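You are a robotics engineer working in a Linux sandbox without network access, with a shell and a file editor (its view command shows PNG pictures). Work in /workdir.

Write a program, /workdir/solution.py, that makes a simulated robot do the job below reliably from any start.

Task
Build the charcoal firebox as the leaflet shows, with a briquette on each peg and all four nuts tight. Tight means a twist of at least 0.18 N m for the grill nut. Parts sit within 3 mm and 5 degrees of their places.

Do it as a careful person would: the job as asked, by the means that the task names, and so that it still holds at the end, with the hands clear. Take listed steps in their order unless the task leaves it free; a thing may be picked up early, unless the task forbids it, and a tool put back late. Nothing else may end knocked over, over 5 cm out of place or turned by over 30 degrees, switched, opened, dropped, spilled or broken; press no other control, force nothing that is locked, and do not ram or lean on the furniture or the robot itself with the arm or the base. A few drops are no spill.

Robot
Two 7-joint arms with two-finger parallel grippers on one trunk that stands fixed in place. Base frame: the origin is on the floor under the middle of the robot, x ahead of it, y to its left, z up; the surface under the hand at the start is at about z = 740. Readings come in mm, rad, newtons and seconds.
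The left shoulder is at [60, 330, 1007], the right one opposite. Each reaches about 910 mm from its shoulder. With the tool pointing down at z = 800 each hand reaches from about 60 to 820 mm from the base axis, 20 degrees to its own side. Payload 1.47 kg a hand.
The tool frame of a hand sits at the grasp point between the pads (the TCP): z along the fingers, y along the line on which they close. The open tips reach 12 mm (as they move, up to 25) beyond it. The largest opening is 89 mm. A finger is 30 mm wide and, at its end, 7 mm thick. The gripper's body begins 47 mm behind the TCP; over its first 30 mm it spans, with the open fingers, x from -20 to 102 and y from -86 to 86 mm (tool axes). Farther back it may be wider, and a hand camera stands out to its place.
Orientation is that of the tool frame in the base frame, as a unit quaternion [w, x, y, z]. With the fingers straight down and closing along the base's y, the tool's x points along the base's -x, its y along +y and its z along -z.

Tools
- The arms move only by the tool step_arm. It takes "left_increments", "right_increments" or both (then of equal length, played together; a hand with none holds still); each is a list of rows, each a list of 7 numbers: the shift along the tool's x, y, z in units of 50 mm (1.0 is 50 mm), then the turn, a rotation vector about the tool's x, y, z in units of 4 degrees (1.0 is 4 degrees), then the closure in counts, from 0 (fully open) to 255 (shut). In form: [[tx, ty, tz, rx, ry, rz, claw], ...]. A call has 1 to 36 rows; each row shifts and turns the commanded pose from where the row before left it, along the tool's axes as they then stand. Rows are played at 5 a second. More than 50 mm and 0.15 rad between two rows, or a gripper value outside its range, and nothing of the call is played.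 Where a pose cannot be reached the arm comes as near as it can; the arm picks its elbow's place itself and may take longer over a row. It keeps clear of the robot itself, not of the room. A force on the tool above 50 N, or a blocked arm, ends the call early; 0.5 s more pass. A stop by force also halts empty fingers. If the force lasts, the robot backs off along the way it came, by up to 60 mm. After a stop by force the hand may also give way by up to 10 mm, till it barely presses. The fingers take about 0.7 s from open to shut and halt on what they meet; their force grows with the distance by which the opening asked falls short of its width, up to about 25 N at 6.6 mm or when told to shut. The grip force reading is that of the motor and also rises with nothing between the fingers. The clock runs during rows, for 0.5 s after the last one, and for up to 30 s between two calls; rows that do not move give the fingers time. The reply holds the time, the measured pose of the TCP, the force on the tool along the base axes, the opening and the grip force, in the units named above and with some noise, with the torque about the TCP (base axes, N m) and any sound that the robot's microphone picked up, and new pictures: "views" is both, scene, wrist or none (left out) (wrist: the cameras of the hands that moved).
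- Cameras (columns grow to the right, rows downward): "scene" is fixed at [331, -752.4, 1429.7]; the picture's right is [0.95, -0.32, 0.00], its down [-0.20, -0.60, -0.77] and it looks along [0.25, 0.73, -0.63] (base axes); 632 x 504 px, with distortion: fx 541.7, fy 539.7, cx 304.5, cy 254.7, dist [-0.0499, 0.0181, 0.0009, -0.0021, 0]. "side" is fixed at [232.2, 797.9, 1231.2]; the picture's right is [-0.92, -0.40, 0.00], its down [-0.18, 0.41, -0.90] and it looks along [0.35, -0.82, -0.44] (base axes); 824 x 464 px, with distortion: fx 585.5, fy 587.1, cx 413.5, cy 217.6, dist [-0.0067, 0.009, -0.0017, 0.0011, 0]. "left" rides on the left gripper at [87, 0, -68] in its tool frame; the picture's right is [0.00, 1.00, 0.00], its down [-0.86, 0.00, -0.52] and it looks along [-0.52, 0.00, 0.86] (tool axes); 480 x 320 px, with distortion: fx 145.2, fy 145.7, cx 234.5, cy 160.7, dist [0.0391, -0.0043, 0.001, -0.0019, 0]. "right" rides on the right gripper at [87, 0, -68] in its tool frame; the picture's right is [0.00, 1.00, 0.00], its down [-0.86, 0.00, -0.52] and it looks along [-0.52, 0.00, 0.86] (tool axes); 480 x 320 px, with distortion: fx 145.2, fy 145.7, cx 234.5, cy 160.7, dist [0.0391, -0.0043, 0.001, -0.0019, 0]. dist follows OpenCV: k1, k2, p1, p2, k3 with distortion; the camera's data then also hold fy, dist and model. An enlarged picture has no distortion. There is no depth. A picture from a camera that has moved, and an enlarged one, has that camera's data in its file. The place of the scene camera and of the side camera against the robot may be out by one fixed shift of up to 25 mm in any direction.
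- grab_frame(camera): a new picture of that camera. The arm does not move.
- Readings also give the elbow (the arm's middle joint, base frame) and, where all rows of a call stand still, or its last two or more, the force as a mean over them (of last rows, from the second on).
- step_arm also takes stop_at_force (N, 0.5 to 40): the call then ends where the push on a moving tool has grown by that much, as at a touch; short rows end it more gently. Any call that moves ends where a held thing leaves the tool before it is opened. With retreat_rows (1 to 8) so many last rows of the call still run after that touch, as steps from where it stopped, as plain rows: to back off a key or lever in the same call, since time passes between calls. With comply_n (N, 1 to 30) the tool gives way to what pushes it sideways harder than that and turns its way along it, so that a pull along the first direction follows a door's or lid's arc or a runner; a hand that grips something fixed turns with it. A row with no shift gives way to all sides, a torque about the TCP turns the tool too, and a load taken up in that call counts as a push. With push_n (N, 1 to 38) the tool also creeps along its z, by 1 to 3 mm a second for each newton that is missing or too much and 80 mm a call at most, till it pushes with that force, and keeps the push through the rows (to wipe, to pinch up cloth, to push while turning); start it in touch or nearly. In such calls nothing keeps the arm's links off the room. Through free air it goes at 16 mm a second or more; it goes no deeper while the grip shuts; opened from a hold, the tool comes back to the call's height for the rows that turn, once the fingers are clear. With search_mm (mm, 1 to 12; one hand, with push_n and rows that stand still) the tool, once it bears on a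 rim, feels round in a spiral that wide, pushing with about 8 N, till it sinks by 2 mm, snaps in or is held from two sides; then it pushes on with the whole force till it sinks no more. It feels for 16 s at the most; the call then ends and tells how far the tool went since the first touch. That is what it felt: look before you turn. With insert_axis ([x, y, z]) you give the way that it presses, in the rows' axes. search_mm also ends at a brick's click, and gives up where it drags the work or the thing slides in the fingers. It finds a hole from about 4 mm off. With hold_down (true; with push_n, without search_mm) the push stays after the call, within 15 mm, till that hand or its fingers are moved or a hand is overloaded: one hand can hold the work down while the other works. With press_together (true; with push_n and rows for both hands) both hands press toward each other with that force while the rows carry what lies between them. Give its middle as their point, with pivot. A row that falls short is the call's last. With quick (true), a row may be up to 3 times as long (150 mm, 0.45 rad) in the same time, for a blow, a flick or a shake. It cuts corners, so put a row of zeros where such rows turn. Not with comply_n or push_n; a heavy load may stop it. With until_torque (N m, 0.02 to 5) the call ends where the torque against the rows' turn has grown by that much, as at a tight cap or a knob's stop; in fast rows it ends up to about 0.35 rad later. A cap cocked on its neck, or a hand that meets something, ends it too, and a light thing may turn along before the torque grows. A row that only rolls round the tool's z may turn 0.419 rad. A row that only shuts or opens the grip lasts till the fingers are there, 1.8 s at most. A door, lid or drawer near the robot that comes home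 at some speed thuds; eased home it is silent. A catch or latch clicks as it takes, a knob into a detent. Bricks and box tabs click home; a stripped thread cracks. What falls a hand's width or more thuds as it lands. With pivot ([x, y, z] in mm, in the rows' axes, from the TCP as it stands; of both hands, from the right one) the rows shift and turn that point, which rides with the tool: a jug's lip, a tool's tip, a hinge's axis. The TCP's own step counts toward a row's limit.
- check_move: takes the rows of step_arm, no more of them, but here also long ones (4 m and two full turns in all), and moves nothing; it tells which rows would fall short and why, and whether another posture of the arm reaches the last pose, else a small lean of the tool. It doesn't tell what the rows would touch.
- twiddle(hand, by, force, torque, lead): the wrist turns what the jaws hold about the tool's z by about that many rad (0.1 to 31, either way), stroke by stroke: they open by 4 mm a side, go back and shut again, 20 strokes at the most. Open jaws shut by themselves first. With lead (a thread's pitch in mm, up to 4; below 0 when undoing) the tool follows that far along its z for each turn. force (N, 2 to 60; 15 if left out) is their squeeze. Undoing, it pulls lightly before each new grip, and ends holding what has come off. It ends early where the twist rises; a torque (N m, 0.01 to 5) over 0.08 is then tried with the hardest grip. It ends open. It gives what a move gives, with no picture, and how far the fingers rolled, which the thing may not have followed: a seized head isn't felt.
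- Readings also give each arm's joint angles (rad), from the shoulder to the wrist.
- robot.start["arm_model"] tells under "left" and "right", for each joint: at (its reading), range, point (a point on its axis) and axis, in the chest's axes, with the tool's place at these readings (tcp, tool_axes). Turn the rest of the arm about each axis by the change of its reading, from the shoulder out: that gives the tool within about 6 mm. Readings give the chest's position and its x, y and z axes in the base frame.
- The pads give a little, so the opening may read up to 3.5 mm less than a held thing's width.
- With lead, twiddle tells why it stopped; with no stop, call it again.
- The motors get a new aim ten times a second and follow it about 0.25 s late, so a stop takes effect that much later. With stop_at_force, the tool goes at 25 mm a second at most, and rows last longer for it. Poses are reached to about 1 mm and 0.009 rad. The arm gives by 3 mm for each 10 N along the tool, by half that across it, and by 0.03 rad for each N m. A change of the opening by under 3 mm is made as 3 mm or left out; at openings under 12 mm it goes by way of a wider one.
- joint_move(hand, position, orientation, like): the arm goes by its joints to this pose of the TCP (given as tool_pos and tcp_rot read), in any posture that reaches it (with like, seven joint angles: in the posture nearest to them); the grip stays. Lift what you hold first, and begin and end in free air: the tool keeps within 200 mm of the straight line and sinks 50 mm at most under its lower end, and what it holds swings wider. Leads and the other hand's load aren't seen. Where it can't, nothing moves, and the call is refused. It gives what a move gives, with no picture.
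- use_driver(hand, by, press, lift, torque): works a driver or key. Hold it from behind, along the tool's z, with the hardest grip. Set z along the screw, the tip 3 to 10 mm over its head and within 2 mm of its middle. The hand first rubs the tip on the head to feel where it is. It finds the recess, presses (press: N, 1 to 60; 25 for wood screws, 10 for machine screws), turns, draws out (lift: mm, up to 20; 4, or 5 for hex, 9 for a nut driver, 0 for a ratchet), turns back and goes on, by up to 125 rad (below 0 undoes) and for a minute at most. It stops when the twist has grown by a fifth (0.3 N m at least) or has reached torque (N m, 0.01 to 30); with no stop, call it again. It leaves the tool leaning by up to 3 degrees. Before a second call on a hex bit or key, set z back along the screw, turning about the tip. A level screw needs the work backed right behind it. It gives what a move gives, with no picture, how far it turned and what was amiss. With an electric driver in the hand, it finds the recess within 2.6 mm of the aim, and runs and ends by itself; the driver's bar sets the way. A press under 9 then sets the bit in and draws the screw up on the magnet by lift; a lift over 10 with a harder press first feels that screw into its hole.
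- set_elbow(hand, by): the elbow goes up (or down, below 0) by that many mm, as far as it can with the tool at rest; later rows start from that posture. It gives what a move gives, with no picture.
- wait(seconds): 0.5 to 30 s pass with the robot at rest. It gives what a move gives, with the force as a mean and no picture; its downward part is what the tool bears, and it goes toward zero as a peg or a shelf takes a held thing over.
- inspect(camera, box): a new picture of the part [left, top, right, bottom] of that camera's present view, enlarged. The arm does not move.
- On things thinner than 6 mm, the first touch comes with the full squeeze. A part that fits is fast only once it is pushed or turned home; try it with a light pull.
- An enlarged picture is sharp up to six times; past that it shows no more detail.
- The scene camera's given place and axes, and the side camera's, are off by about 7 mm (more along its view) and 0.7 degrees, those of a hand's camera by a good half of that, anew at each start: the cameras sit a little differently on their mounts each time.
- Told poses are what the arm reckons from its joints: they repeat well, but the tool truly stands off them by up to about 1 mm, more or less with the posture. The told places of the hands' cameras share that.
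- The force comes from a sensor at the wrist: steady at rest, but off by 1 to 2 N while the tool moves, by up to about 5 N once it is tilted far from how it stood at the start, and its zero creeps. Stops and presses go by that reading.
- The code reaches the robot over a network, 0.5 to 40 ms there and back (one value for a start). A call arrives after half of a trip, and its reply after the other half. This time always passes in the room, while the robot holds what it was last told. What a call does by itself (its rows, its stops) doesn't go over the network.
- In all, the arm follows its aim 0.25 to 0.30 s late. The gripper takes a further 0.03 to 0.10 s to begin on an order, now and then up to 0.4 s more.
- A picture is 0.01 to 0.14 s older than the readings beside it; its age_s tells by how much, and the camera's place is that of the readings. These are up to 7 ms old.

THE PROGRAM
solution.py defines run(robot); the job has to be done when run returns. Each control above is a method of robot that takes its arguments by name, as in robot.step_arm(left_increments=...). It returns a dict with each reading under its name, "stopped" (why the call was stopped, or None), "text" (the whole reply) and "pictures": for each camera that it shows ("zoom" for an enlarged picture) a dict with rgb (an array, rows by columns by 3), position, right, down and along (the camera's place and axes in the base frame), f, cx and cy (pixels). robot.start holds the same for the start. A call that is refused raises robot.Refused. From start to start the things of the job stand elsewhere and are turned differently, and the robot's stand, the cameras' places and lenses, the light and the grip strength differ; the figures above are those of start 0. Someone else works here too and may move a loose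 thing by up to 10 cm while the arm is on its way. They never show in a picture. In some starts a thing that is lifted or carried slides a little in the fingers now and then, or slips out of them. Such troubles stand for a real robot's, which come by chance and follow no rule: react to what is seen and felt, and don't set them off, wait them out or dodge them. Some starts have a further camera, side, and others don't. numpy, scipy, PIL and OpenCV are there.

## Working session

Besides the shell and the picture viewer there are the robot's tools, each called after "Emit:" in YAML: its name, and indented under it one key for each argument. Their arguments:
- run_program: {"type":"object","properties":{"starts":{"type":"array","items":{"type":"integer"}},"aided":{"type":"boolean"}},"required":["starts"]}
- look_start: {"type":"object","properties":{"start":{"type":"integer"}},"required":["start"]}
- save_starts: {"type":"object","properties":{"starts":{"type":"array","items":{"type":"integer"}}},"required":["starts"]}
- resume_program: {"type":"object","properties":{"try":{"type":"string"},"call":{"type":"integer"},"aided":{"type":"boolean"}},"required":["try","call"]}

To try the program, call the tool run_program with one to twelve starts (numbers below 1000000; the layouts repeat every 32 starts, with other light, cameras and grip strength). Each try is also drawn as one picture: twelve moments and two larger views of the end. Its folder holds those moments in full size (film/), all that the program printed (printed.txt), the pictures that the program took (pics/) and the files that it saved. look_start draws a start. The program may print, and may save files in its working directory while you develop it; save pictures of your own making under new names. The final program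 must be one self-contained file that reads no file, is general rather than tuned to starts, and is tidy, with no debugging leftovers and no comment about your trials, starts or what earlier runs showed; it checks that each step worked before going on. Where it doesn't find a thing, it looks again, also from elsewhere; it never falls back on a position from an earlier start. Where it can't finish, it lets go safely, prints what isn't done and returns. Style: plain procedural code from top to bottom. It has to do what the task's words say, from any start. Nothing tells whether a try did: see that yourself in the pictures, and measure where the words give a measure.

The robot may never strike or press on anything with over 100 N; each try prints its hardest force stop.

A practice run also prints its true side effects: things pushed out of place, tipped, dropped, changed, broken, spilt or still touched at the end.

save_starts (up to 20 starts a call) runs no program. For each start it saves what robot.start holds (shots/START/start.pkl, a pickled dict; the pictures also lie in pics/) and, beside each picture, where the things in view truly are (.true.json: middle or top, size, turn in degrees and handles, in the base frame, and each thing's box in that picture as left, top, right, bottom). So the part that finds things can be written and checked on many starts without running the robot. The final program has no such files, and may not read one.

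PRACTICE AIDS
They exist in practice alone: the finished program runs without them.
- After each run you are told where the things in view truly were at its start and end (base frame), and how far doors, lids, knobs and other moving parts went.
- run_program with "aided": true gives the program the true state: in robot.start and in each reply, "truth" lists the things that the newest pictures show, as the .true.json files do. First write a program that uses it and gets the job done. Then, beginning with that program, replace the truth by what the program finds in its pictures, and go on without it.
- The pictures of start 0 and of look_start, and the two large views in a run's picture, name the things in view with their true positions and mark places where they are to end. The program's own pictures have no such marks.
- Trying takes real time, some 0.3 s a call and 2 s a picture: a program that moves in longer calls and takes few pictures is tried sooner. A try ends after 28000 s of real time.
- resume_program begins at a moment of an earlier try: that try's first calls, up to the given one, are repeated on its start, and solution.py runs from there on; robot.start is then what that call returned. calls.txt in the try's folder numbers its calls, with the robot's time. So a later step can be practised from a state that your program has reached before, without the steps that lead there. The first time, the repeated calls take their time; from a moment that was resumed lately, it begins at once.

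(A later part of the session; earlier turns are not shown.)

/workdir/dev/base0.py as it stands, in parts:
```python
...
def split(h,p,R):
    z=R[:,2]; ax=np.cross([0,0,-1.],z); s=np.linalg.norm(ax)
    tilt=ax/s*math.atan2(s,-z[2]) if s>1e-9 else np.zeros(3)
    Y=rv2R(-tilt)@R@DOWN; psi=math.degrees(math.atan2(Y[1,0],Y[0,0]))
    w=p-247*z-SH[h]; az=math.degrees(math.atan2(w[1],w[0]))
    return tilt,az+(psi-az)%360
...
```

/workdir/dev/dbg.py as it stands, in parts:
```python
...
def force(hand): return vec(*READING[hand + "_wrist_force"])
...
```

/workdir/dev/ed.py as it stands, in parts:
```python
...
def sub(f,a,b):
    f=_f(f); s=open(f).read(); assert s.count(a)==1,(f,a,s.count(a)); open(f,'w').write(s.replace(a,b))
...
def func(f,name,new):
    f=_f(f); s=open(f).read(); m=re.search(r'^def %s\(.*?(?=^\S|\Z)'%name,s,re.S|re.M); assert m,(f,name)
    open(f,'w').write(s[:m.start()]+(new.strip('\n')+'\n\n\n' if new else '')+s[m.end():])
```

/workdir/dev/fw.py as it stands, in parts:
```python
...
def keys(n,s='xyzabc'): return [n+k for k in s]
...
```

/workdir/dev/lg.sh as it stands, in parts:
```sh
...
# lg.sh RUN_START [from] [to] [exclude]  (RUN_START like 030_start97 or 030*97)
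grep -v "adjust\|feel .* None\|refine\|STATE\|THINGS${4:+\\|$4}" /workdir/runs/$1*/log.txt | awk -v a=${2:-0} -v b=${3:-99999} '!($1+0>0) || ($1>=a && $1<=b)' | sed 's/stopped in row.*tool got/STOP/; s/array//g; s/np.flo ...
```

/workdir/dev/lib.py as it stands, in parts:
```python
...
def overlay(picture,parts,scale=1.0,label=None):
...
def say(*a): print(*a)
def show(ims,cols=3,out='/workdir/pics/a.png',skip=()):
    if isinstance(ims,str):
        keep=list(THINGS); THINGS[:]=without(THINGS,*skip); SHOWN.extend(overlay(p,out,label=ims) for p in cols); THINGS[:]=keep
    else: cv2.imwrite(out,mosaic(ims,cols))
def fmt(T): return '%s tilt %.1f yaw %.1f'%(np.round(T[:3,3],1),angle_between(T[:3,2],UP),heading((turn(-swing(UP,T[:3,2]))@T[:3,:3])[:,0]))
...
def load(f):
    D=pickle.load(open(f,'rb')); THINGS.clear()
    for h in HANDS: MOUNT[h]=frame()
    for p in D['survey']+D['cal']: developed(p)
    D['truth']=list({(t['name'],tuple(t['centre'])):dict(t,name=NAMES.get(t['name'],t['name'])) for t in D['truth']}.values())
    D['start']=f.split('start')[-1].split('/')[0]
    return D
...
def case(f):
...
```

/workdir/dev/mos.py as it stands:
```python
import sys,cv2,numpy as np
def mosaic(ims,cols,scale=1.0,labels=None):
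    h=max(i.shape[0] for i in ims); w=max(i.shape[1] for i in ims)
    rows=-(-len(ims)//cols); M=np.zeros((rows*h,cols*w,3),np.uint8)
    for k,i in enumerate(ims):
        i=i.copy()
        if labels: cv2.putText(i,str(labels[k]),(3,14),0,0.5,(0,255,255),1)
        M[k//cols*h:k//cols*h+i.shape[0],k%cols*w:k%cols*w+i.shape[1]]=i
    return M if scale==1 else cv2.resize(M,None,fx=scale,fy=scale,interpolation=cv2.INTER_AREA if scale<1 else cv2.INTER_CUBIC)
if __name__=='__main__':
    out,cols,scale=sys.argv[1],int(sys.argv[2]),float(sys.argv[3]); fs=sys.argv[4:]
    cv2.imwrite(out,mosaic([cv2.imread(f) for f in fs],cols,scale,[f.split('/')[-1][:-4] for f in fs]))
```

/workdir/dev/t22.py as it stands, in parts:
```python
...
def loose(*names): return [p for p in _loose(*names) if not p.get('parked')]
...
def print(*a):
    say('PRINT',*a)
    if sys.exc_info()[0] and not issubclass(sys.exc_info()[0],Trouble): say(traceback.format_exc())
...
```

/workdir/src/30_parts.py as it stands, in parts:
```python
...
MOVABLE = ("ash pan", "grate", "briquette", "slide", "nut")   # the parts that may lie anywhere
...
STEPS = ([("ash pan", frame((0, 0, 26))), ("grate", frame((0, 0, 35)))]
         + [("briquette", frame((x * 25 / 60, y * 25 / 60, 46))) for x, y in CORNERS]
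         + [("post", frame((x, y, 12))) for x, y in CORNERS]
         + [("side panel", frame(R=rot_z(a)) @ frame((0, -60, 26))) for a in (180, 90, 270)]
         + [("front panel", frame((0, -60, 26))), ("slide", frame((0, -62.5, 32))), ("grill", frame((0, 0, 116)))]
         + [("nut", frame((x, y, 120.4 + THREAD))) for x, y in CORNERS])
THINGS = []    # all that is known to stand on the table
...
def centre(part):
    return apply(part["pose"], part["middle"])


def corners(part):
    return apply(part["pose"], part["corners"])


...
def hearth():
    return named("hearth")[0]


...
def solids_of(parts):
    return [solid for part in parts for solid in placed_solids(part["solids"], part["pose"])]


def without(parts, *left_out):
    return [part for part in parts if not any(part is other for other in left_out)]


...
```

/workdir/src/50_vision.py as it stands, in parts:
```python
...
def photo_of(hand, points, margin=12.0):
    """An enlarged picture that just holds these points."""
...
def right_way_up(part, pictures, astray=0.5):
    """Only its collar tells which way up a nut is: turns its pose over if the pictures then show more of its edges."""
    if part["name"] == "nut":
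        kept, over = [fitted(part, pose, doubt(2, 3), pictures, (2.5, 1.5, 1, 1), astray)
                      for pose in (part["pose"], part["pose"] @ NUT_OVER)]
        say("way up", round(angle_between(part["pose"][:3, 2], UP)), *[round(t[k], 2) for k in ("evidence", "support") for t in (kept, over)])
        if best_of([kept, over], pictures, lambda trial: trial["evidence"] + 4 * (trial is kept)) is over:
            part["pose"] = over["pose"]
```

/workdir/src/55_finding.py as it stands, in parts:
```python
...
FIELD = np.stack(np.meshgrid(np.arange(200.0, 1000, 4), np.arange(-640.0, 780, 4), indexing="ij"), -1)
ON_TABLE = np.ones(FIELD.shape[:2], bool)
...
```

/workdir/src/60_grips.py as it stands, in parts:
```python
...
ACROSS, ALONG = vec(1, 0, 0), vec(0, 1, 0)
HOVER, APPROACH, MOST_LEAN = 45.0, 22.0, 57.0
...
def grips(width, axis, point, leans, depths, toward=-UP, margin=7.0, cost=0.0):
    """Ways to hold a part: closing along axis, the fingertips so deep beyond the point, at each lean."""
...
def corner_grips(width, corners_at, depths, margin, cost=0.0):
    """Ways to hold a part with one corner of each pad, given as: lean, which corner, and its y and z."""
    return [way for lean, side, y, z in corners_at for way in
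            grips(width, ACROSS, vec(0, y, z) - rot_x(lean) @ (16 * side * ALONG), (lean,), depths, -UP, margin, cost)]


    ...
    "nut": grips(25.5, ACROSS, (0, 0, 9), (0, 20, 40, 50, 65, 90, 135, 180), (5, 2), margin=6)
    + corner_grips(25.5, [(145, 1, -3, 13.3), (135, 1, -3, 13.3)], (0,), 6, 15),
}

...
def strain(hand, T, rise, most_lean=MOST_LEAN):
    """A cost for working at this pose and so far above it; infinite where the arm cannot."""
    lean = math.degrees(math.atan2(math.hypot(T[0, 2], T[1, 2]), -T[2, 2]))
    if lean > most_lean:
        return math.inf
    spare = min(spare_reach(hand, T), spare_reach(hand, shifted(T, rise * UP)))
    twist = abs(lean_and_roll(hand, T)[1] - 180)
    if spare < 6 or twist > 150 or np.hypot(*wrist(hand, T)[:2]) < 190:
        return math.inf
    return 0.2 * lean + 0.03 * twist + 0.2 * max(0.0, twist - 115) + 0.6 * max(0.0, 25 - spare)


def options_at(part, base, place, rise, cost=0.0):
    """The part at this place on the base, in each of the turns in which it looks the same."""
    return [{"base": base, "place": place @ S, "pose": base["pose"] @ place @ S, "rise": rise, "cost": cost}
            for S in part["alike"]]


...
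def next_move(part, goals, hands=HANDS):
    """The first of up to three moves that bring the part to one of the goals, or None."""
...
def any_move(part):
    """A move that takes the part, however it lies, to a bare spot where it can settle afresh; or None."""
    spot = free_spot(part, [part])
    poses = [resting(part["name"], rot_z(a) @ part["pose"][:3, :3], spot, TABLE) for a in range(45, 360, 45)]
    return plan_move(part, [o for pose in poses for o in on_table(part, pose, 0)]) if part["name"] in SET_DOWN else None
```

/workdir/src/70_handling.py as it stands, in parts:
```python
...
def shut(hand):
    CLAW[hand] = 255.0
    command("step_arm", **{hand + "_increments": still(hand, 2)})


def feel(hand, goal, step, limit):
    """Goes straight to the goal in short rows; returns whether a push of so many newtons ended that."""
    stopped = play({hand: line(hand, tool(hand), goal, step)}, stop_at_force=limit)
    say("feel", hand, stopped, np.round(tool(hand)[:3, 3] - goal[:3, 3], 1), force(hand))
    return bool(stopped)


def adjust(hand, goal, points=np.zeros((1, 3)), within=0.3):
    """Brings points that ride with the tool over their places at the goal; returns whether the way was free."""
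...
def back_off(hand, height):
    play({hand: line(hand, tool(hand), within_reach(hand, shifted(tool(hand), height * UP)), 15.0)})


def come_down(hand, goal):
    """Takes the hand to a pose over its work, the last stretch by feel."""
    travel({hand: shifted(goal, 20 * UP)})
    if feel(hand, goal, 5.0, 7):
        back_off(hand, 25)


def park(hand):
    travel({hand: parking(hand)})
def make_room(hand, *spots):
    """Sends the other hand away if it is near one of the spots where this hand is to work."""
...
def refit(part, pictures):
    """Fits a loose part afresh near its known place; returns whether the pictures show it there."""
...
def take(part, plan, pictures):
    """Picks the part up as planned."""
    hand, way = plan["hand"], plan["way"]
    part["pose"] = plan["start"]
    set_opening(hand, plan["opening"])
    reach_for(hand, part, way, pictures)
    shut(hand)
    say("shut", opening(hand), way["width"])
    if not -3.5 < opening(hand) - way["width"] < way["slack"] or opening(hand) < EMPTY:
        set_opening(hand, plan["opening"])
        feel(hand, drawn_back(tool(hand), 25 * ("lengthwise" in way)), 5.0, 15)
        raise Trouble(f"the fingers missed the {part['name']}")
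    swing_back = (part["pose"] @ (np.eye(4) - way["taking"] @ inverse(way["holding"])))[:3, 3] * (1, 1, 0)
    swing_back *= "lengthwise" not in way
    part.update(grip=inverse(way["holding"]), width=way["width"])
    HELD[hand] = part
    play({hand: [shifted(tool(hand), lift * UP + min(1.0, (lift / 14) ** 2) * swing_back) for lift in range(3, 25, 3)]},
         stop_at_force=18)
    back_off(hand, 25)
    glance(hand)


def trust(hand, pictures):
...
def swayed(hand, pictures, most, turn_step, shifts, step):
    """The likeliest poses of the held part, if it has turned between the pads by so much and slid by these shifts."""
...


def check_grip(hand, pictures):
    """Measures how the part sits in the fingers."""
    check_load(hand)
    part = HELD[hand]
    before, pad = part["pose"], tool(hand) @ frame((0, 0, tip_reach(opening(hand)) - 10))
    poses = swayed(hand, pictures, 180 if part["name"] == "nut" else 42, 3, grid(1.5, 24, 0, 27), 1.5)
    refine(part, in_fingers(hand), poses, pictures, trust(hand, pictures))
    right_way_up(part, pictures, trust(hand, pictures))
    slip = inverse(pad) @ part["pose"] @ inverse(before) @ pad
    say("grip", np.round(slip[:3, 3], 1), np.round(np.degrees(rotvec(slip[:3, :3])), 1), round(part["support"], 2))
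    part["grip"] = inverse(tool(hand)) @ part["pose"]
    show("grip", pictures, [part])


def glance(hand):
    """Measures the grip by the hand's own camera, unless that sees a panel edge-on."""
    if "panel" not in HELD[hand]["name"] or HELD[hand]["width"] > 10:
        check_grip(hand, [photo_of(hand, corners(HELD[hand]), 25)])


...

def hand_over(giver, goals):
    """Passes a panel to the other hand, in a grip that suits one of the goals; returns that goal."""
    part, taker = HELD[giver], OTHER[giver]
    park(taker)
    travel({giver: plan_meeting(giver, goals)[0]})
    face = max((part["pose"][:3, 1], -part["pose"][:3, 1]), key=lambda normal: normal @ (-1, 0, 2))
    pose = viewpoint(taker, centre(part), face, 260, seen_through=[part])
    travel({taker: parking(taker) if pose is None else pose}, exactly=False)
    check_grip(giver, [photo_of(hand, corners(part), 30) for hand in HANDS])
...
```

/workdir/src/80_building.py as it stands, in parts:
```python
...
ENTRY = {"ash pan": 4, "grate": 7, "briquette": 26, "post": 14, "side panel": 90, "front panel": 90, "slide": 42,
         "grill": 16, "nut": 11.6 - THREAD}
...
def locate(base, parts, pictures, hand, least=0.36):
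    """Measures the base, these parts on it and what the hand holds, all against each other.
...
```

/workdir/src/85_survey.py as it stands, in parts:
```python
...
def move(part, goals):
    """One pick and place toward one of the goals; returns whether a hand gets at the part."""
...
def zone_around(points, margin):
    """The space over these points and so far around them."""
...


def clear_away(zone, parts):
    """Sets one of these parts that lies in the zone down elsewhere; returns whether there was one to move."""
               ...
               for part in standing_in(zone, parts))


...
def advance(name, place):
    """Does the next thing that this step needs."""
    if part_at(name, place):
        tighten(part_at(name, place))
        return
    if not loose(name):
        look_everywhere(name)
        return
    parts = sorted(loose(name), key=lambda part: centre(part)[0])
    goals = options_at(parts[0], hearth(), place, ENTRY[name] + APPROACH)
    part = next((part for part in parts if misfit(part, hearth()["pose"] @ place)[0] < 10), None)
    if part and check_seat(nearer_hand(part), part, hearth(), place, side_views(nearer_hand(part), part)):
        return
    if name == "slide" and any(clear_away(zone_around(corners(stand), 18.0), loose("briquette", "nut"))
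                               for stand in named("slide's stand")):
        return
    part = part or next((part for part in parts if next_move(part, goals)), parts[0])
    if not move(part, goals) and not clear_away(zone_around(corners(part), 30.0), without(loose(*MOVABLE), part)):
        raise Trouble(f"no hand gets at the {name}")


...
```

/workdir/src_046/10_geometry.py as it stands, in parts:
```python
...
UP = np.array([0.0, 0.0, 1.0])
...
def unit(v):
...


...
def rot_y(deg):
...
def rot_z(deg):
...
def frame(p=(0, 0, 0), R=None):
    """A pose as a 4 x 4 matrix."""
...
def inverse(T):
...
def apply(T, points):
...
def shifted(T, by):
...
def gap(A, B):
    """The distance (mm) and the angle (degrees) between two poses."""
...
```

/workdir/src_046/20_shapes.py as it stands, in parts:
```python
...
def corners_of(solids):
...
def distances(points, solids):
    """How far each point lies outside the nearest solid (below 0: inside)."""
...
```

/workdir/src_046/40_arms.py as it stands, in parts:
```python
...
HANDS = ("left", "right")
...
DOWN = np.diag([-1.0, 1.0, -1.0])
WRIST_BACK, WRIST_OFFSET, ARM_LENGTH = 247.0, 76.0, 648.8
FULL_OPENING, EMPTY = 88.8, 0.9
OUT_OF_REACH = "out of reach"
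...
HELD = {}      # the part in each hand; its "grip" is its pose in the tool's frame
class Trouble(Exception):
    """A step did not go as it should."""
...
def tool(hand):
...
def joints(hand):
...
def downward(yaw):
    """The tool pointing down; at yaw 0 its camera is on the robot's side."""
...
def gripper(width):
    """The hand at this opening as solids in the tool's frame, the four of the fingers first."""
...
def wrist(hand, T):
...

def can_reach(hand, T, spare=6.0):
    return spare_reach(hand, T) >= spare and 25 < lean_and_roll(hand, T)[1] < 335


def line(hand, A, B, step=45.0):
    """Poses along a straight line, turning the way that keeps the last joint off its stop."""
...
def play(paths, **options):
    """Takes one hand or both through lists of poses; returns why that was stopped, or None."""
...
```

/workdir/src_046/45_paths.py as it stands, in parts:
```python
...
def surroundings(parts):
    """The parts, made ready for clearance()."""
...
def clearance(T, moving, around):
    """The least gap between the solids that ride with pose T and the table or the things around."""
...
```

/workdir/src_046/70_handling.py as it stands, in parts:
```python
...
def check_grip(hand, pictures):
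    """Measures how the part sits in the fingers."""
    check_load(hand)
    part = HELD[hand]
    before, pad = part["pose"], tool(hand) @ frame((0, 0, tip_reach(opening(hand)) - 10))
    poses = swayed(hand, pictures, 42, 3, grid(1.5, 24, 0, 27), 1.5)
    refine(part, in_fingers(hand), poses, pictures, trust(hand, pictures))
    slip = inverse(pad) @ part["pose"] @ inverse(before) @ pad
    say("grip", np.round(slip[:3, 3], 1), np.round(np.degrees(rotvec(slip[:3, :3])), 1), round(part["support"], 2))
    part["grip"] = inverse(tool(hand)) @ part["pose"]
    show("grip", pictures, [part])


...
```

View /workdir/pics/a.png

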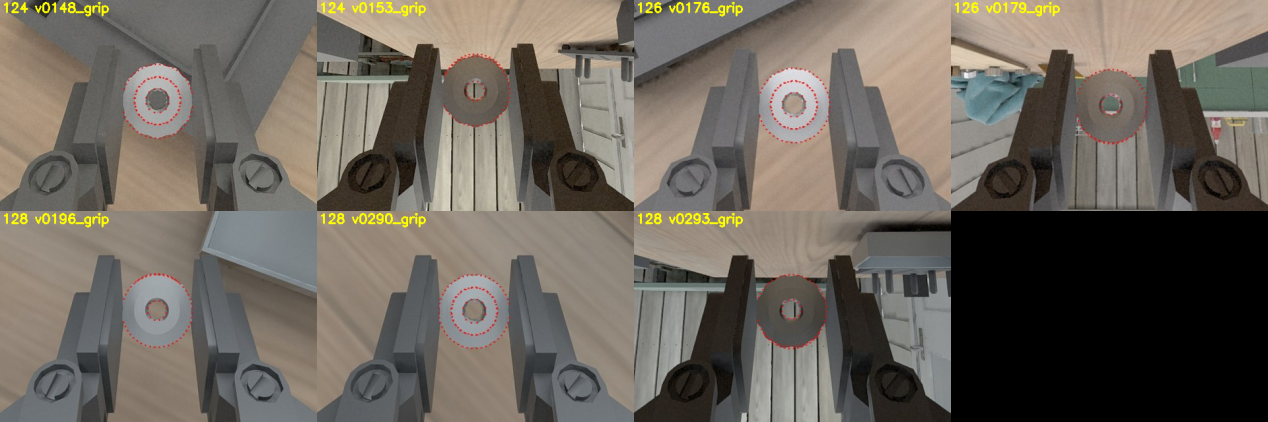

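```bash
cd /workdir && (cd dev && python t_way.py 2>&1 | grep -E "glance" | cut -c1-170); grep -H "off goal" runs/050_*/log.txt | sed 's/runs.050_start//; s/.log.txt//; s/  */ /g' | cut -c1-200; for s in 124 126 128; do grep -E "plan nut|refit nut" runs/050_start$s/log.txt | sed 's/refit nut \[.*, \([0-9.]*\)\] /refit \1 /; s/  */ /g' | awk '/plan/{ if ($6>60) {print prev; print; getline; print "   ->",$0} } {prev=$0}' | cut -c1-140 | grep -v "^ [0-9]* [0-9.]* refit"; done
```

```text
       glance      tilt   1 sup 0.58 ev  32.6 collar n  0 m0.00 ev   0.0 | tilt 179 sup 0.67 ev  60.9 collar n 60 m0.72 ev  28.2
       glance      tilt 179 sup 0.64 ev  57.0 collar n 60 m0.65 ev  24.1 | tilt   1 sup 0.59 ev  33.4 collar n  0 m0.00 ev   0.0
       glance      tilt   2 sup 0.33 ev  10.3 collar n  0 m0.00 ev   0.0 | tilt 178 sup 0.33 ev  14.1 collar n 59 m0.31 ev   3.6
       glance      tilt  23 sup 0.29 ev   6.3 collar n  0 m0.00 ev   0.0 | tilt 156 sup 0.32 ev  12.5 collar n 60 m0.37 ev   7.0
       glance      tilt   1 sup 0.64 ev  38.3 collar n  0 m0.00 ev   0.0 | tilt 179 sup 0.43 ev  27.1 collar n 60 m0.16 ev  -5.3
       glance      tilt   1 sup 0.69 ev  42.6 collar n  0 m0.00 ev   0.0 | tilt 180 sup 0.46 ev  31.1 collar n 60 m0.17 ev  -4.9
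120: 145 540.7 off goal left [ 310. 510. 1010.] tilt 0.0 yaw 180.0 [ 307.5 509.3 1012.9] tilt 0.3 yaw 180.0 [0.311, -0.827, -0.682, 2.416, -0.492, 1.443, -0.126]
121: 23 37.8 off goal left [ 310. 510. 1010.] tilt 0.0 yaw 180.0 [ 306.6 508.5 1009.1] tilt 0.3 yaw -179.9 [0.813, -1.244, -0.853, 2.367, -0.815, 1.78, 0.244]
121: 179 602.6 off goal left [ 310. 510. 1010.] tilt 0.0 yaw 180.0 [ 311. 510.7 1012.8] tilt 0.1 yaw 179.7 [-0.234, -0.614, -0.311, 2.429, -0.182, 1.309, -0.447]
121: 201 650.4 off goal left [ 335.1 530. 1010.7] tilt 16.0 yaw 180.0 [ 336.5 528.8 1013.2] tilt 16.1 yaw 179.8 [0.113, -0.866, -0.663, 2.534, -0.424, 1.105, -0.281]
123: 210 616.7 off goal right [359.9 45.9 833.5] tilt 19.9 yaw -89.8 [361.6 43.7 831.6] tilt 19.5 yaw -90.3 [0.845, 0.134, 0.012, 2.391, 0.572, 0.417, -1.213]
123: 276 751.8 off goal right [ 553.3 -148. 905.2] tilt 29.2 yaw 178.4 [ 550.5 -147. 903.9] tilt 29.7 yaw 178.7 [0.241, 0.637, 0.016, 1.323, 0.211, 1.653, 0.246]
124: 22 31.8 off goal left [ 310. 510. 1010.] tilt 0.0 yaw 180.0 [ 306.7 508.8 1010.3] tilt 0.0 yaw -179.9 [0.714, -1.148, -0.841, 2.379, -0.754, 1.693, 0.171]
124: 185 323.6 off goal left [375.6 -21.4 824.3] tilt 44.8 yaw 90.2 [353.3 156.3 886.2] tilt 29.7 yaw 119.8 [3.06, -0.932, -1.847, 1.944, 2.161, -1.655, -2.555]
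124: 196 336.1 off goal left [375.3 -21. 820.5] tilt 44.7 yaw 90.2 [351.6 157.5 882.5] tilt 29.7 yaw 120.0 [3.054, -0.937, -1.845, 1.957, 2.157, -1.648, -2.541]
124: 286 471.3 off goal right [374.9 21.7 824.4] tilt 44.6 yaw -89.9 [367.8 -22.7 839. ] tilt 40.9 yaw -97.5 [-1.85, -1.257, 2.302, 0.956, -2.868, -1.653, 2.372]
124: 297 482.5 off goal right [365.7 -10. 821.2] tilt 56.4 yaw -135.0 [ 349.5 -142.1 871.5] tilt 41.5 yaw -147.1 [-0.895, -0.433, 0.946, 2.99, -1.281, -0.813, 0.986]
124: 461 773.2 off goal left [350.4 25.2 817.6] tilt 29.5 yaw 135.1 [349.7 27.2 813.3] tilt 29.2 yaw 135.2 [-1.15, -0.532, 1.672, 2.611, -1.375, -0.574, 1.41]
124: 478 814.6 off goal left [349.9 24.7 832.7] tilt 30.1 yaw 134.8 [352. 26.4 831.3] tilt 29.9 yaw 135.2 [0.876, -0.035, 0.021, 2.817, 0.335, -0.169, -0.232]
124: 495 840.8 off goal right [327.7 -71.2 980.7] tilt 16.0 yaw 180.0 [325.3 -71.6 978.4] tilt 16.0 yaw -179.5 [0.244, -0.583, 0.572, 2.527, 0.136, 0.92, 0.689]
126: 27 63.3 off goal right [ 310. -510. 1010.] tilt 0.0 yaw 180.0 [ 308.1 -509.7 1012.9] tilt 0.3 yaw 179.8 [-0.19, -0.635, -0.34, 2.436, -0.213, 1.318, -0.41]
126: 100 186.5 off goal right [ 310. -510. 1010.] tilt 0.0 yaw 180.0 [ 311.4 -511.6 1006.8] tilt 0.5 yaw -179.7 [0.134, -0.719, -0.593, 2.429, -0.377, 1.356, -0.257]
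126: 223 392.1 off goal left [344.7 -21.5 823.8] tilt 44.9 yaw 90.0 [342.9 -21. 821.1] tilt 45.0 yaw 89.7 [0.684, 0.754, 0.524, 1.552, -0.597, 1.724, -0.192]
126: 328 592.0 off goal right [ 310. -510. 1010.] tilt 0.0 yaw 180.0 [ 312.2 -511.7 1008. ] tilt 0.5 yaw -179.7 [-0.199, -0.621, -0.344, 2.443, -0.199, 1.292, -0.433]
126: 329 595.2 off goal left [547.2 -60.1 888.9] tilt 20.0 yaw -126.0 [544.7 -61.1 887.5] tilt 20.0 yaw -126.1 [0.45, 0.689, 0.497, 1.386, -0.682, 1.286, 2.051]
128: 280 503.3 off goal right [395.8 16.3 834.7] tilt 45.6 yaw -135.8 [397.5 16.3 837.8] tilt 46.1 yaw -136.1 [1.564, 0.339, -0.831, 2.726, -0.279, -0.658, 0.4]
128: 318 575.9 off goal right [404.9 21.9 823.9] tilt 44.9 yaw -90.1 [407.1 21.7 821.4] tilt 45.0 yaw -90.0 [0.693, 0.848, 0.442, 1.36, -0.646, 1.765, -0.314]
128: 416 776.6 off goal right [404.9 21.7 824.2] tilt 44.9 yaw -90.1 [ 371.9 -160.2 885.9] tilt 29.3 yaw -120.5 [3.056, -0.92, -1.887, 1.89, 2.152, -1.642, -2.615]
129: 73 150.2 off goal left [444.3 -72.3 819.9] tilt 39.3 yaw 176.1 [446. -70.6 816.4] tilt 39.2 yaw 176.1 [-1.166, -0.813, 2.079, 2.089, 0.021, 0.471, 1.037]
129: 78 163.1 off goal left [488.2 -19.8 853.3] tilt 23.8 yaw -173.4 [485.9 -20.1 849.9] tilt 23.5 yaw -173.6 [0.445, 0.264, 0.22, 2.204, 0.463, 0.367, 0.353]
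129: 95 186.4 off goal left [ 310. 510. 1010.] tilt 0.0 yaw 180.0 [ 308. 509.6 1007.5] tilt 0.3 yaw -179.8 [0.024, -0.698, -0.51, 2.445, -0.325, 1.335, -0.298]
129: 245 407.0 off goal left [311.8 20.9 823.6] tilt 33.9 yaw 126.7 [313.9 19.9 826.4] tilt 34.1 yaw 126.8 [1.016, -0.061, -0.255, 2.653, 1.237, 0.489, -1.278]
 88 158.6 plan nut left 143.6 37.5 [561.4 326.5 776.7] tilt 46.2 yaw -140.3 table [375. -22.6 774.1] tilt 45.0 yaw 90.0
   ->  113 202.8 refit 0.56 [-3.4 -3.4 -9.4] [371.3 -10.4 752.7] tilt 90.0 yaw -179.4
 137 238.7 plan nut right 139.7 37.5 [463.3 -27.3 795.7] tilt 45.0 yaw -149.5 table [375. 22.6 774.1] tilt 45.0 yaw -90.0
   ->  164 292.1 refit 0.58 [ 0.4 0.5 -24.9] [379.6 12.1 753.8] tilt 179.3 yaw 104.7
 164 292.1 plan nut left 141.8 37.5 [373.2 18.9 769.4] tilt 45.1 yaw 134.9 table [375. -22.6 774.1] tilt 45.0 yaw 90.0
   ->  216 362.4 refit 0.55 [ 1.2 -1.7 -0.1] [459.8 432.4 753.9] tilt 179.5 yaw -40.3
 216 362.4 plan nut left 148.4 37.5 [468.4 435.6 769.5] tilt 44.6 yaw -160.8 table [375. 22.6 774.1] tilt 45.0 yaw 90.0
   ->  241 406.9 refit 0.6 [ 2.1 15.5 -16.1] [377. 15.3 739.9] tilt 1.0 yaw -0.1
 265 439.9 plan nut right 139.5 37.5 [ 439.6 -259.1 769.6] tilt 46.4 yaw -165.2 table [375. 22.6 774.1] tilt 45.0 yaw -90.0
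   ->  312 509.9 refit 0.59 [ 1. 2.5 -6.8] [376.2 9.3 752.8] tilt 90.0 yaw 0.5
 340 551.1 plan nut right 152.1 37.5 [397.2 66.9 769.4] tilt 44.7 yaw -94.9 table [375. -22.6 774.1] tilt 45.0 yaw -90.0
   ->  365 601.0 refit 0.56 [ 0.7 -4.9 -11.2] [374.5 -12. 752.8] tilt 90.0 yaw 173.8
 60 121.0 plan nut left 88.7 37.5 [469.2 370.1 773. ] tilt 11.6 yaw -104.4 table [345. 2. 772.7] tilt 0.0 yaw 90.0
   ->  84 162.9 refit 0.58 [ 0.3 -0.3 -0.1] [345.4 -7.2 752.8] tilt 90.0 yaw -179.5
 163 264.3 plan nut left 142.8 37.5 [419.3 99. 769.4] tilt 45.5 yaw 142.0 table [345. -22.6 774.1] tilt 45.0 yaw 90.0
   ->  188 320.4 refit 0.32 [ 3.9 -2.1 -19.4] [349. -13.8 753.9] tilt 180.0 yaw -93.7
 188 320.4 plan nut left 140.0 37.5 [343. -6.8 769.5] tilt 45.0 yaw 130.6 table [345. -22.6 774.1] tilt 45.0 yaw 90.0
   ->  209 365.4 refit 0.55 [ -1.2 -2.4 -44.7] [339.7 -10.8 754. ] tilt 180.0 yaw 151.6
 209 365.4 plan nut left 140.0 37.5 [334.4 -3.1 769.6] tilt 45.0 yaw 124.4 table [345. -22.6 774.1] tilt 45.0 yaw 90.0
   ->  234 411.8 refit 0.22 [ -0.6 -13.3 -22.9] [343.8 -22.4 740. ] tilt 0.0 yaw 6.7
 247 438.8 plan nut left 144.7 37.5 [336.4 -17.8 768.8] tilt 46.4 yaw 132.6 table [345. -22.6 774.1] tilt 45.0 yaw 90.0
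   ->  283 491.7 refit 0.47 [ 4.6 -12.3 -2.7] [350.5 -11.4 754.1] tilt 5.0 yaw -50.9
 183 303.9 plan nut right 140.3 37.5 [413.7 -89.7 769.6] tilt 46.0 yaw -155.3 table [405. 22.6 774.1] tilt 45.0 yaw -90.0
   ->  214 373.6 refit 0.24 [ -3.1 15.3 -12.6] [399.4 11.5 745.5] tilt 40.7 yaw 141.2
 251 434.3 plan nut right 140.3 37.5 [548.6 12.7 795.7] tilt 44.7 yaw -167.0 table [405. 22.6 774.1] tilt 45.0 yaw -90.0
   ->  276 484.9 refit 0.32 [ -2.7 8.6 -16.2] [402.8 22.6 754.2] tilt 179.3 yaw 36.4
 276 484.9 plan nut right 139.7 37.5 [395.9 16.1 769.7] tilt 45.6 yaw -135.8 table [405. 22.6 774.1] tilt 45.0 yaw -90.0
   ->  302 538.1 refit 0.25 [ 3.1 10.1 -19.8] [409.6 25.3 755. ] tilt 179.2 yaw 116.1
 302 538.1 plan nut right 135.0 37.5 [403.6 18.6 770.7] tilt 44.2 yaw -131.0 table [405. 22.6 774.1] tilt 45.0 yaw -90.0
   ->  329 599.5 refit 0.33 [ -1.9 3.9 -14.7] [403. 16.6 754.2] tilt 179.8 yaw 48.8
 329 599.5 plan nut right 138.8 37.5 [396.1 10.3 769.8] tilt 45.2 yaw -137.5 table [405. 22.6 774.1] tilt 45.0 yaw -90.0
   ->  354 652.1 refit 0.27 [ 1.7 11.2 -15.7] [408. 25.2 754.1] tilt 179.8 yaw 73.7
 354 652.1 plan nut right 140.0 37.5 [400.9 19.3 769.7] tilt 45.0 yaw -139.6 table [405. 22.6 774.1] tilt 45.0 yaw -90.0
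   ->  388 711.5 refit 0.67 [ 3.4 10.9 -23.6] [411.3 27.4 739.8] tilt 0.0 yaw 2.0
 393 733.6 plan nut right 138.3 37.5 [403.8 20.7 769.9] tilt 44.7 yaw -133.9 table [405. 22.6 774.1] tilt 45.0 yaw -90.0
   ->  435 809.0 refit 0.4 [ 0.4 -0.2 2.4] [404.6 -0.4 754.5] tilt 179.6 yaw 130.0
 435 809.0 plan nut right 145.7 37.5 [410.7 6.7 770. ] tilt 45.3 yaw -131.5 table [405. -22.6 774.1] tilt 45.0 yaw -90.0
   ->  461 866.0 refit 0.24 [ 1.7 -15.1 -0.8] [406.1 -13.9 755. ] tilt 8.9 yaw -1.0
```

```bash
cd /workdir && python - <<'E'
import pickle,numpy as np
D=pickle.load(open('shots/'+sorted(__import__('os').listdir('shots'))[0]+'/start.pkl','rb'))
m=D['arm_model']['left']
js=m['joints'] if 'joints' in m else m
print(type(m), list(m.keys()) if isinstance(m,dict) else len(m))
for j in (m['joints'] if 'joints' in m else []): print(j)
E
cat > dev/t_bend.py <<'E'
from lib import *
def bend(hand,T):
    w=wrist(hand,T); d=min(np.linalg.norm(w),640); out=unit(w*[1,1,0])
    fore=90+math.degrees(math.atan2(w[2],np.hypot(*w[:2]))-math.acos(np.clip((d*d+351**2-293**2)/(2*d*351),-1,1)))
    f=math.sin(math.radians(fore))*out-math.cos(math.radians(fore))*UP
    return fore-math.degrees(math.atan2(T[:3,2]@out,-T[2,2])), math.degrees(math.asin(np.cross(out,UP)@T[:3,2]))
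if __name__=='__main__':
    rows=[]
    for f in sorted(glob.glob('/workdir/runs/050_*/case_*_check_grip.pkl')+glob.glob('/workdir/runs/045_*/case_*_check_grip.pkl')):
        hand,_=case(f); b,s=bend(hand,tool(hand)); j=joints(hand)
        rows.append((b,s,j[2],j[4],j[5],f.split('/')[-2][4:]+f.split('/')[-1][4:9],HELD[hand]['name']))
    B=np.array([r[:5] for r in rows]); print(len(B))
    for lo,hi in ((-90,-20),(-20,-10),(-10,0),(0,10),(10,20),(20,30),(30,50),(50,180)):
        m=(B[:,0]>=lo)&(B[:,0]<hi)
        if m.any(): print(lo,hi,m.sum(),'J6 pct',np.percentile(np.degrees(B[m,4]),(0,25,50,100)).round(),'neg',(B[m,4]<0).sum(), {n:sum(1 for r,k in zip(rows,m) if k and r[6]==n) for n in {r[6] for r,k in zip(rows,m) if k}} if lo<20 else '')
    for r in rows:
        if r[4]<0.05: print('%5.0f %5.0f J3 %5.2f J5 %5.2f J6 %5.2f'%r[:5],*r[5:])
E
cd dev && python t_bend.py | head -70
```

```text
<class 'dict'> ['at', 'range', 'point', 'axis', 'slides', 'tcp', 'tool_axes']
614
-20 -10 13 J6 pct [-52. -48. -41.  25.] neg 10 {'nut': 9, 'slide': 3, 'briquette': 1}
-10 0 8 J6 pct [-49. -40. -38.  10.] neg 7 {'nut': 5, 'slide': 3}
0 10 9 J6 pct [-47. -25.  -1.  22.] neg 5 {'slide': 1, 'nut': 5, 'briquette': 3}
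10 20 11 J6 pct [-16. -13.   4.  33.] neg 4 {'nut': 4, 'slide': 7}
20 30 7 J6 pct [ 5.  6.  7. 19.] neg 0 
30 50 27 J6 pct [-31.  22.  30.  44.] neg 1 
50 180 538 J6 pct [-95.  45.  57. 112.] neg 10 
    4     4 J3 -0.94 J5 -0.64 J6 -0.44 start132_0158 briquette
   -5    -8 J3 -1.25 J5 -0.71 J6 -0.69 start132_0540 slide
   -6     4 J3 -0.34 J5 -0.33 J6 -0.60 start133_0572 slide
   -3    14 J3 -1.67 J5  0.13 J6 -0.55 start135_0712 slide
    4     2 J3 -0.42 J5  2.70 J6 -0.01 start137_0127 briquette
   -5   -10 J3  0.75 J5  0.59 J6 -0.67 start137_0749 nut
   19    -7 J3 -0.62 J5  1.08 J6  0.00 start138_0534 slide
    3   -13 J3  1.47 J5  2.51 J6  0.03 start138_0776 nut
   92   -17 J3  2.08 J5 -2.32 J6 -1.66 start140_0155 briquette
   69   -33 J3  1.93 J5 -1.92 J6 -1.65 start140_0166 briquette
   69   -34 J3  1.94 J5 -1.91 J6 -1.65 start140_0177 briquette
   18   -12 J3 -0.33 J5  2.27 J6 -0.28 start140_0596 slide
   99    -3 J3  0.45 J5  2.80 J6 -1.65 start140_0607 slide
   99    -3 J3  0.46 J5  2.79 J6 -1.65 start140_0618 slide
   99    -3 J3  0.45 J5  2.80 J6 -1.66 start140_0629 slide
  -19   -28 J3  2.27 J5  0.35 J6 -0.72 start141_0584 slide
    5    14 J3 -0.85 J5  2.64 J6 -0.07 start142_0168 briquette
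   12    -0 J3  0.14 J5  0.13 J6 -0.22 start120_0217 slide
  -11     1 J3 -0.13 J5 -0.07 J6 -0.73 start121_0285 slide
  -11     9 J3 -0.69 J5  0.08 J6 -0.69 start123_0289 slide
  -12     1 J3 -1.88 J5  0.61 J6 -0.91 start124_0175 nut
   82   -20 J3 -1.85 J5  2.16 J6 -1.66 start124_0186 nut
   81   -20 J3 -1.84 J5  2.16 J6 -1.65 start124_0197 nut
  101    21 J3  2.30 J5 -2.87 J6 -1.65 start124_0287 nut
    9   -15 J3  0.95 J5 -1.28 J6 -0.81 start124_0298 nut
   12     2 J3  1.06 J5  0.18 J6 -0.22 start124_0454 slide
   38     0 J3  0.12 J5 -3.08 J6 -0.53 start124_0456 slide
    9    -1 J3  1.76 J5 -1.23 J6 -0.64 start124_0463 slide
   12    -1 J3 -0.13 J5  0.18 J6 -0.22 start124_0489 slide
  -15     5 J3 -0.99 J5 -0.49 J6 -0.90 start126_0176 nut
  -13     1 J3 -1.06 J5 -0.48 J6 -0.84 start126_0199 nut
  -13     6 J3 -1.87 J5  0.52 J6 -0.86 start126_0220 nut
  -14    11 J3  0.24 J5  0.40 J6 -0.82 start128_0196 nut
  -11     2 J3 -0.77 J5 -0.29 J6 -0.72 start128_0290 nut
   -8    -4 J3 -1.97 J5  0.62 J6 -0.75 start128_0315 nut
  -10     3 J3 -0.77 J5 -0.26 J6 -0.70 start128_0342 nut
   -9     7 J3 -0.44 J5  0.05 J6 -0.65 start128_0368 nut
   -8    -0 J3 -1.93 J5  0.73 J6 -0.85 start128_0406 nut
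   82    21 J3 -1.89 J5  2.15 J6 -1.64 start128_0417 nut
```

```bash
cd /workdir && cp -r src src_050 && python - <<'E'
import sys; sys.path.insert(0,'dev')
from ed import *
sub('50','4 * (trial is kept)','8 * (trial is kept)')
sub('70','swayed(hand, pictures, 180 if part["name"] == "nut" else 42, 3,','swayed(hand, pictures, 42, 3,')
sub('70','''    part["grip"] = inverse(tool(hand)) @ part["pose"]
    show("grip", pictures, [part])
''','''    part["grip"] = inverse(tool(hand)) @ part["pose"]
    show("grip", pictures, [part])
    return gap(before, part["pose"])[1] < 25
''')
sub('70','''    """Measures how the part sits in the fingers."""''','''    """Measures how the part sits in the fingers; returns whether it is still turned about as it was."""''')
func('70','glance','''def glance(hand):
    """Checks the grip by the hand's own camera, unless that sees a panel edge-on."""
    edge_on = "panel" in HELD[hand]["name"] and HELD[hand]["width"] < 10
    return edge_on or check_grip(hand, [photo_of(hand, corners(HELD[hand]), 25)])
''')
sub('80','''        check_grip(hand, pictures)
        if locate(''','''        if not check_grip(hand, pictures):
            raise Trouble(f"the {part['name']} has turned in the fingers")
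        if locate(''')
sub('80','''    glance(hand)
    T = goal["pose"] @ inverse(part["grip"])
''','''    if not glance(hand):
        raise Trouble(f"the {part['name']} has turned in the fingers")
    T = goal["pose"] @ inverse(part["grip"])
''')
sub('70','''    back_off(hand, 25)
    glance(hand)
''','''    back_off(hand, 25)
    if not glance(hand):
        raise Trouble(f"the {part['name']} has turned in the fingers")
''')
sub('40','''def can_reach(''','''def wrist_bend(hand, T):
    """About how far the wrist is bent inward at this pose, with the elbow up; near 0 it tends to flip over."""
    x, y, z = wrist(hand, T)
    level, distance = math.hypot(x, y), min(max(math.hypot(x, y, z), 100), 640)
    forearm = math.atan2(z, level) - math.acos((distance ** 2 + FOREARM ** 2 - UPPER_ARM ** 2) / (2 * distance * FOREARM))
    return 63 + math.degrees(forearm - math.atan2(x * T[0, 2] + y * T[1, 2], -level * T[2, 2]))


def can_reach(''')
sub('40','''WRIST_BACK, WRIST_OFFSET, ARM_LENGTH = 247.0, 76.0, 648.8
''','''WRIST_BACK, WRIST_OFFSET, UPPER_ARM, FOREARM, ARM_LENGTH = 247.0, 76.0, 293.0, 351.0, 648.8
''')
sub('40','''    level, distance = math.hypot(x, y), min(max(math.hypot(x, y, z), 100), 640)
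    forearm = math.atan2(z, level) - math.acos((distance ** 2 + FOREARM ** 2 - UPPER_ARM ** 2) / (2 * distance * FOREARM))
''','''    level, span = math.hypot(x, y), min(max(math.hypot(x, y, z), 100), 640)
    forearm = math.atan2(z, level) - math.acos((span ** 2 + FOREARM ** 2 - UPPER_ARM ** 2) / (2 * span * FOREARM))
''')
sub('60','''    return 0.2 * lean + 0.03 * twist + 0.2 * max(0.0, twist - 115) + 0.6 * max(0.0, 25 - spare)
''','''    return 0.2 * lean + 0.03 * twist + 0.2 * max(0.0, twist - 115) + 0.6 * max(0.0, 25 - spare) \\
        + 0.8 * max(0.0, 10 - wrist_bend(hand, T))
''')
sub('60','''    + corner_grips(25.5, [(145, 1, -3, 13.3), (135, 1, -3, 13.3)], (0,), 6, 15),
''','''    + grips(25.5, ACROSS, (0, 9, 9), (0, 180), (5, 2), margin=6, cost=15)
    + corner_grips(25.5, [(145, 1, -3, 13.3), (135, 1, -3, 13.3)], (0,), 6, 15),
''')
s=open('src/60_grips.py').read().rstrip('\n')+'''


def plan_drag(part):
    """The hand, its pose and the shift with which fingertips on the part's top slide it into the open; or None."""
    points, others, choices = apply(part["pose"], part["cloud"]), without(THINGS, part), []
    top = points[points[:, 2] > points[:, 2].max() - 2].mean(0)
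    walls = [solid for solid in solids_of(others) if solid[1][:, 2].max() > points[:, 2].min() + 3]
    around, fingers = surroundings(others), gripper(0)
    for azimuth, lean, side in itertools.product(range(0, 360, 30), (0, 20, 40), (90, -90)):
        shift, R = rot_z(azimuth) @ (50, 0, 0), rot_z(azimuth) @ rot_y(lean) @ downward(side)
        tips = corners_of(fingers) @ R.T
        T = frame(top + 0.06 * shift - tips[tips[:, 2] < tips[:, 2].min() + 0.5].mean(0), R)
        room = min(clearance(shifted(T, by + 2 * UP), fingers, around) for by in (15 * UP, 0, shift / 2, shift))
        openness = np.mean([min(distances(points + share * shift, walls).min(), 40) for share in (0.15, 0.3, 0.6, 1)])
        if room > 1 and (top + shift)[0] > FIELD[ON_TABLE][:, 0].min() + 80 + part["radius"]:
            choices += [(strain(hand, T, HOVER) + strain(hand, shifted(T, shift), HOVER) + 4 * max(0.0, 4 - room)
                         - 4 * openness, hand, T, shift) for hand in HANDS]
    choices = [choice for choice in choices if choice[0] < math.inf]
    return min(choices, key=lambda choice: choice[0])[1:] if choices else None


'''
open('src/60_grips.py','w').write(s)
sub('70','''def hand_over(''','''def drag_clear(part):
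    """Presses shut fingertips on a part that is hemmed in and slides it into the open."""
    plan = plan_drag(part)
    if not plan:
        raise Trouble(f"no hand gets at the {part['name']}")
    hand, T, shift = plan
    say("drag", hand, fmt(T @ frame(R=DOWN)), np.round(shift))
    make_room(hand, centre(part))
    shut(hand)
    come_down(hand, shifted(T, 15 * UP))
    if adjust(hand, shifted(T, 6 * UP), within=0.7) and feel(hand, shifted(T, -4 * UP), 1.0, 3):
        play({hand: [tool(hand)] * 4 + line(hand, tool(hand), shifted(tool(hand), shift), 4.0)},
             push_n=4.0, insert_axis=(-tool(hand)[2, :3]).tolist())
        say("dragged", np.round((tool(hand) - T)[:3, 3], 1), force(hand))
        part["pose"] = shifted(part["pose"], shift)
    back_off(hand, HOVER)


def hand_over(''')
sub('85','''    if not move(part, goals) and not clear_away(zone_around(corners(part), 30.0), without(loose(*MOVABLE), part)):
        raise Trouble(f"no hand gets at the {name}")
''','''    if not move(part, goals):
        drag_clear(part)
''')
E
cat > dev/t_hem.py <<'E'
from lib import *
import lib
lib.say=lambda *a: None
lib.show=lambda *a: None
for run,n,name in (('050_start120',78,'nut'),('050_start121',92,'nut'),('050_start123',129,'nut'),('050_start131',111,'nut'),('050_start120',241,'slide')):
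    part,pics=case('%s/case_%04d_refit.pkl'%(run,n)); refit(part,pics); st=int(run[-3:])
    place=[p for k,p in STEPS if k==name][st%4 if name=='nut' else 0]
    goals=options_at(part,hearth(),place,ENTRY[name]+APPROACH); t=time.time()
    plan=next_move(part,goals); t1=time.time()-t; plan2=plan or any_move(part); t=time.time(); d=plan_drag(part)
    print(run,name,fmt(part['pose']),'hearth',fmt(hearth()['pose']),'%.0fs'%t1,bool(plan))
    print('     ',plan2 and (plan2['hand'],round(plan2['cost']),fmt(plan2['start']@plan2['way']['taking']@frame(R=DOWN)),plan2['goal']['base']['name']))
    print('      drag',d and (d[0],fmt(d[1]@frame(R=DOWN)),np.round(d[2])),'%.1fs'%(time.time()-t))
E
cd dev && python t_hem.py
```

```text
050_start120 nut [561.3 194.8 748.1] tilt 0.8 yaw -1.7 hearth [538.5  56.6 740. ] tilt 0.0 yaw -81.4 4s True
      ('left', 24, '[568.8 189.7 777. ] tilt 0.8 yaw 148.3', 'hearth')
      drag ('left', '[563.8 193.1 786.4] tilt 0.0 yaw -120.0', array([ 43., -25.,   0.])) 0.5s
050_start121 nut [587.4 -37.2 740.1] tilt 0.0 yaw -0.5 hearth [544.5  47.1 740. ] tilt 0.0 yaw -84.1 42s False
      None
      drag None 0.5s
050_start123 nut [441.7 -35.2 754. ] tilt 180.0 yaw 47.9 hearth [532.1 -45.9 740.3] tilt 0.2 yaw -94.0 16s False
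      ('left', 42, '[433.  -32.8 767.9] tilt 0.0 yaw 165.0', 'table')
      drag ('left', '[438.6 -35.  778.2] tilt 0.0 yaw 90.0', array([-50.,   0.,   0.])) 0.4s
050_start131 nut [540.  201.3 753.9] tilt 179.0 yaw -76.3 hearth [553.2 116.3 740. ] tilt 0.0 yaw -81.4 16s False
      None
      drag None 0.5s
050_start120 slide [459.6 -43.1 756.2] tilt 86.3 yaw 165.4 hearth [538.8  56.3 740. ] tilt 0.0 yaw -81.4 3s False
      None
      drag ('right', '[473.6   1.1 799. ] tilt 0.0 yaw -90.0', array([-50.,   0.,   0.])) 0.4s
```

```bash
cd /workdir/dev && cat > t_hem2.py <<'E'
from lib import *
import lib
lib.say=lambda *a: None
lib.show=lambda *a: None
ims=[]
for run,n,name in (('050_start121',92,'nut'),('050_start131',111,'nut'),('050_start120',241,'slide')):
    part,pics=case('%s/case_%04d_refit.pkl'%(run,n)); refit(part,pics); ims+=[overlay(p,[part,hearth()]) for p in pics]
    points, others = apply(part["pose"], part["cloud"]), without(THINGS, part)
    top = points[points[:, 2] > points[:, 2].max() - 2].mean(0); fingers=gripper(0); print(top,apply(inverse(hearth()['pose']),top))
    for az in range(0,360,60):
        shift, R = rot_z(az) @ (50, 0, 0), rot_z(az) @ downward(90)
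        tips = corners_of(fingers) @ R.T
        T = frame(top + 0.06 * shift - tips[tips[:, 2] < tips[:, 2].min() + 0.5].mean(0), R)
        print(az,[(o['name'],round(c,1)) for o in others for c in [min(clearance(shifted(T, by + 2 * UP), fingers, surroundings([o])) for by in (15 * UP, 0, shift / 2, shift))] if c<4])
show([cv2.resize(i,None,fx=.66,fy=.66,interpolation=cv2.INTER_AREA) for i in ims],4)
E
python t_hem2.py | sed 's/np.float64//g'
```

```text
[587.39 -37.17 754.07] [88.26 34.03 14.07]
0 [('hearth', (-1.6))]
60 [('hearth', (-3.2))]
120 [('hearth', (-3.9))]
180 [('hearth', (-3.1)), ('ash pan', (3.6))]
240 [('hearth', (0.1)), ('ash pan', (-2.7))]
300 [('hearth', (0.5)), ('grill', (-3.2))]
[540.21 201.17 753.84] [-85.84  -0.11  13.84]
0 [('hearth', (-2.8)), ('post', (-5.9))]
60 [('hearth', (-1.2)), ('rack', (-4.8)), ('post', (-26.6))]
120 [('hearth', (-0.2)), ('post', (-2.5)), ('post', (-2.4))]
180 [('hearth', (-2.8))]
240 [('hearth', (-4.2))]
300 [('hearth', (-4.0))]
[476.64   1.13 774.74] [ 45.2  -69.73  34.74]
0 []
60 []
120 []
180 []
240 []
300 []
```

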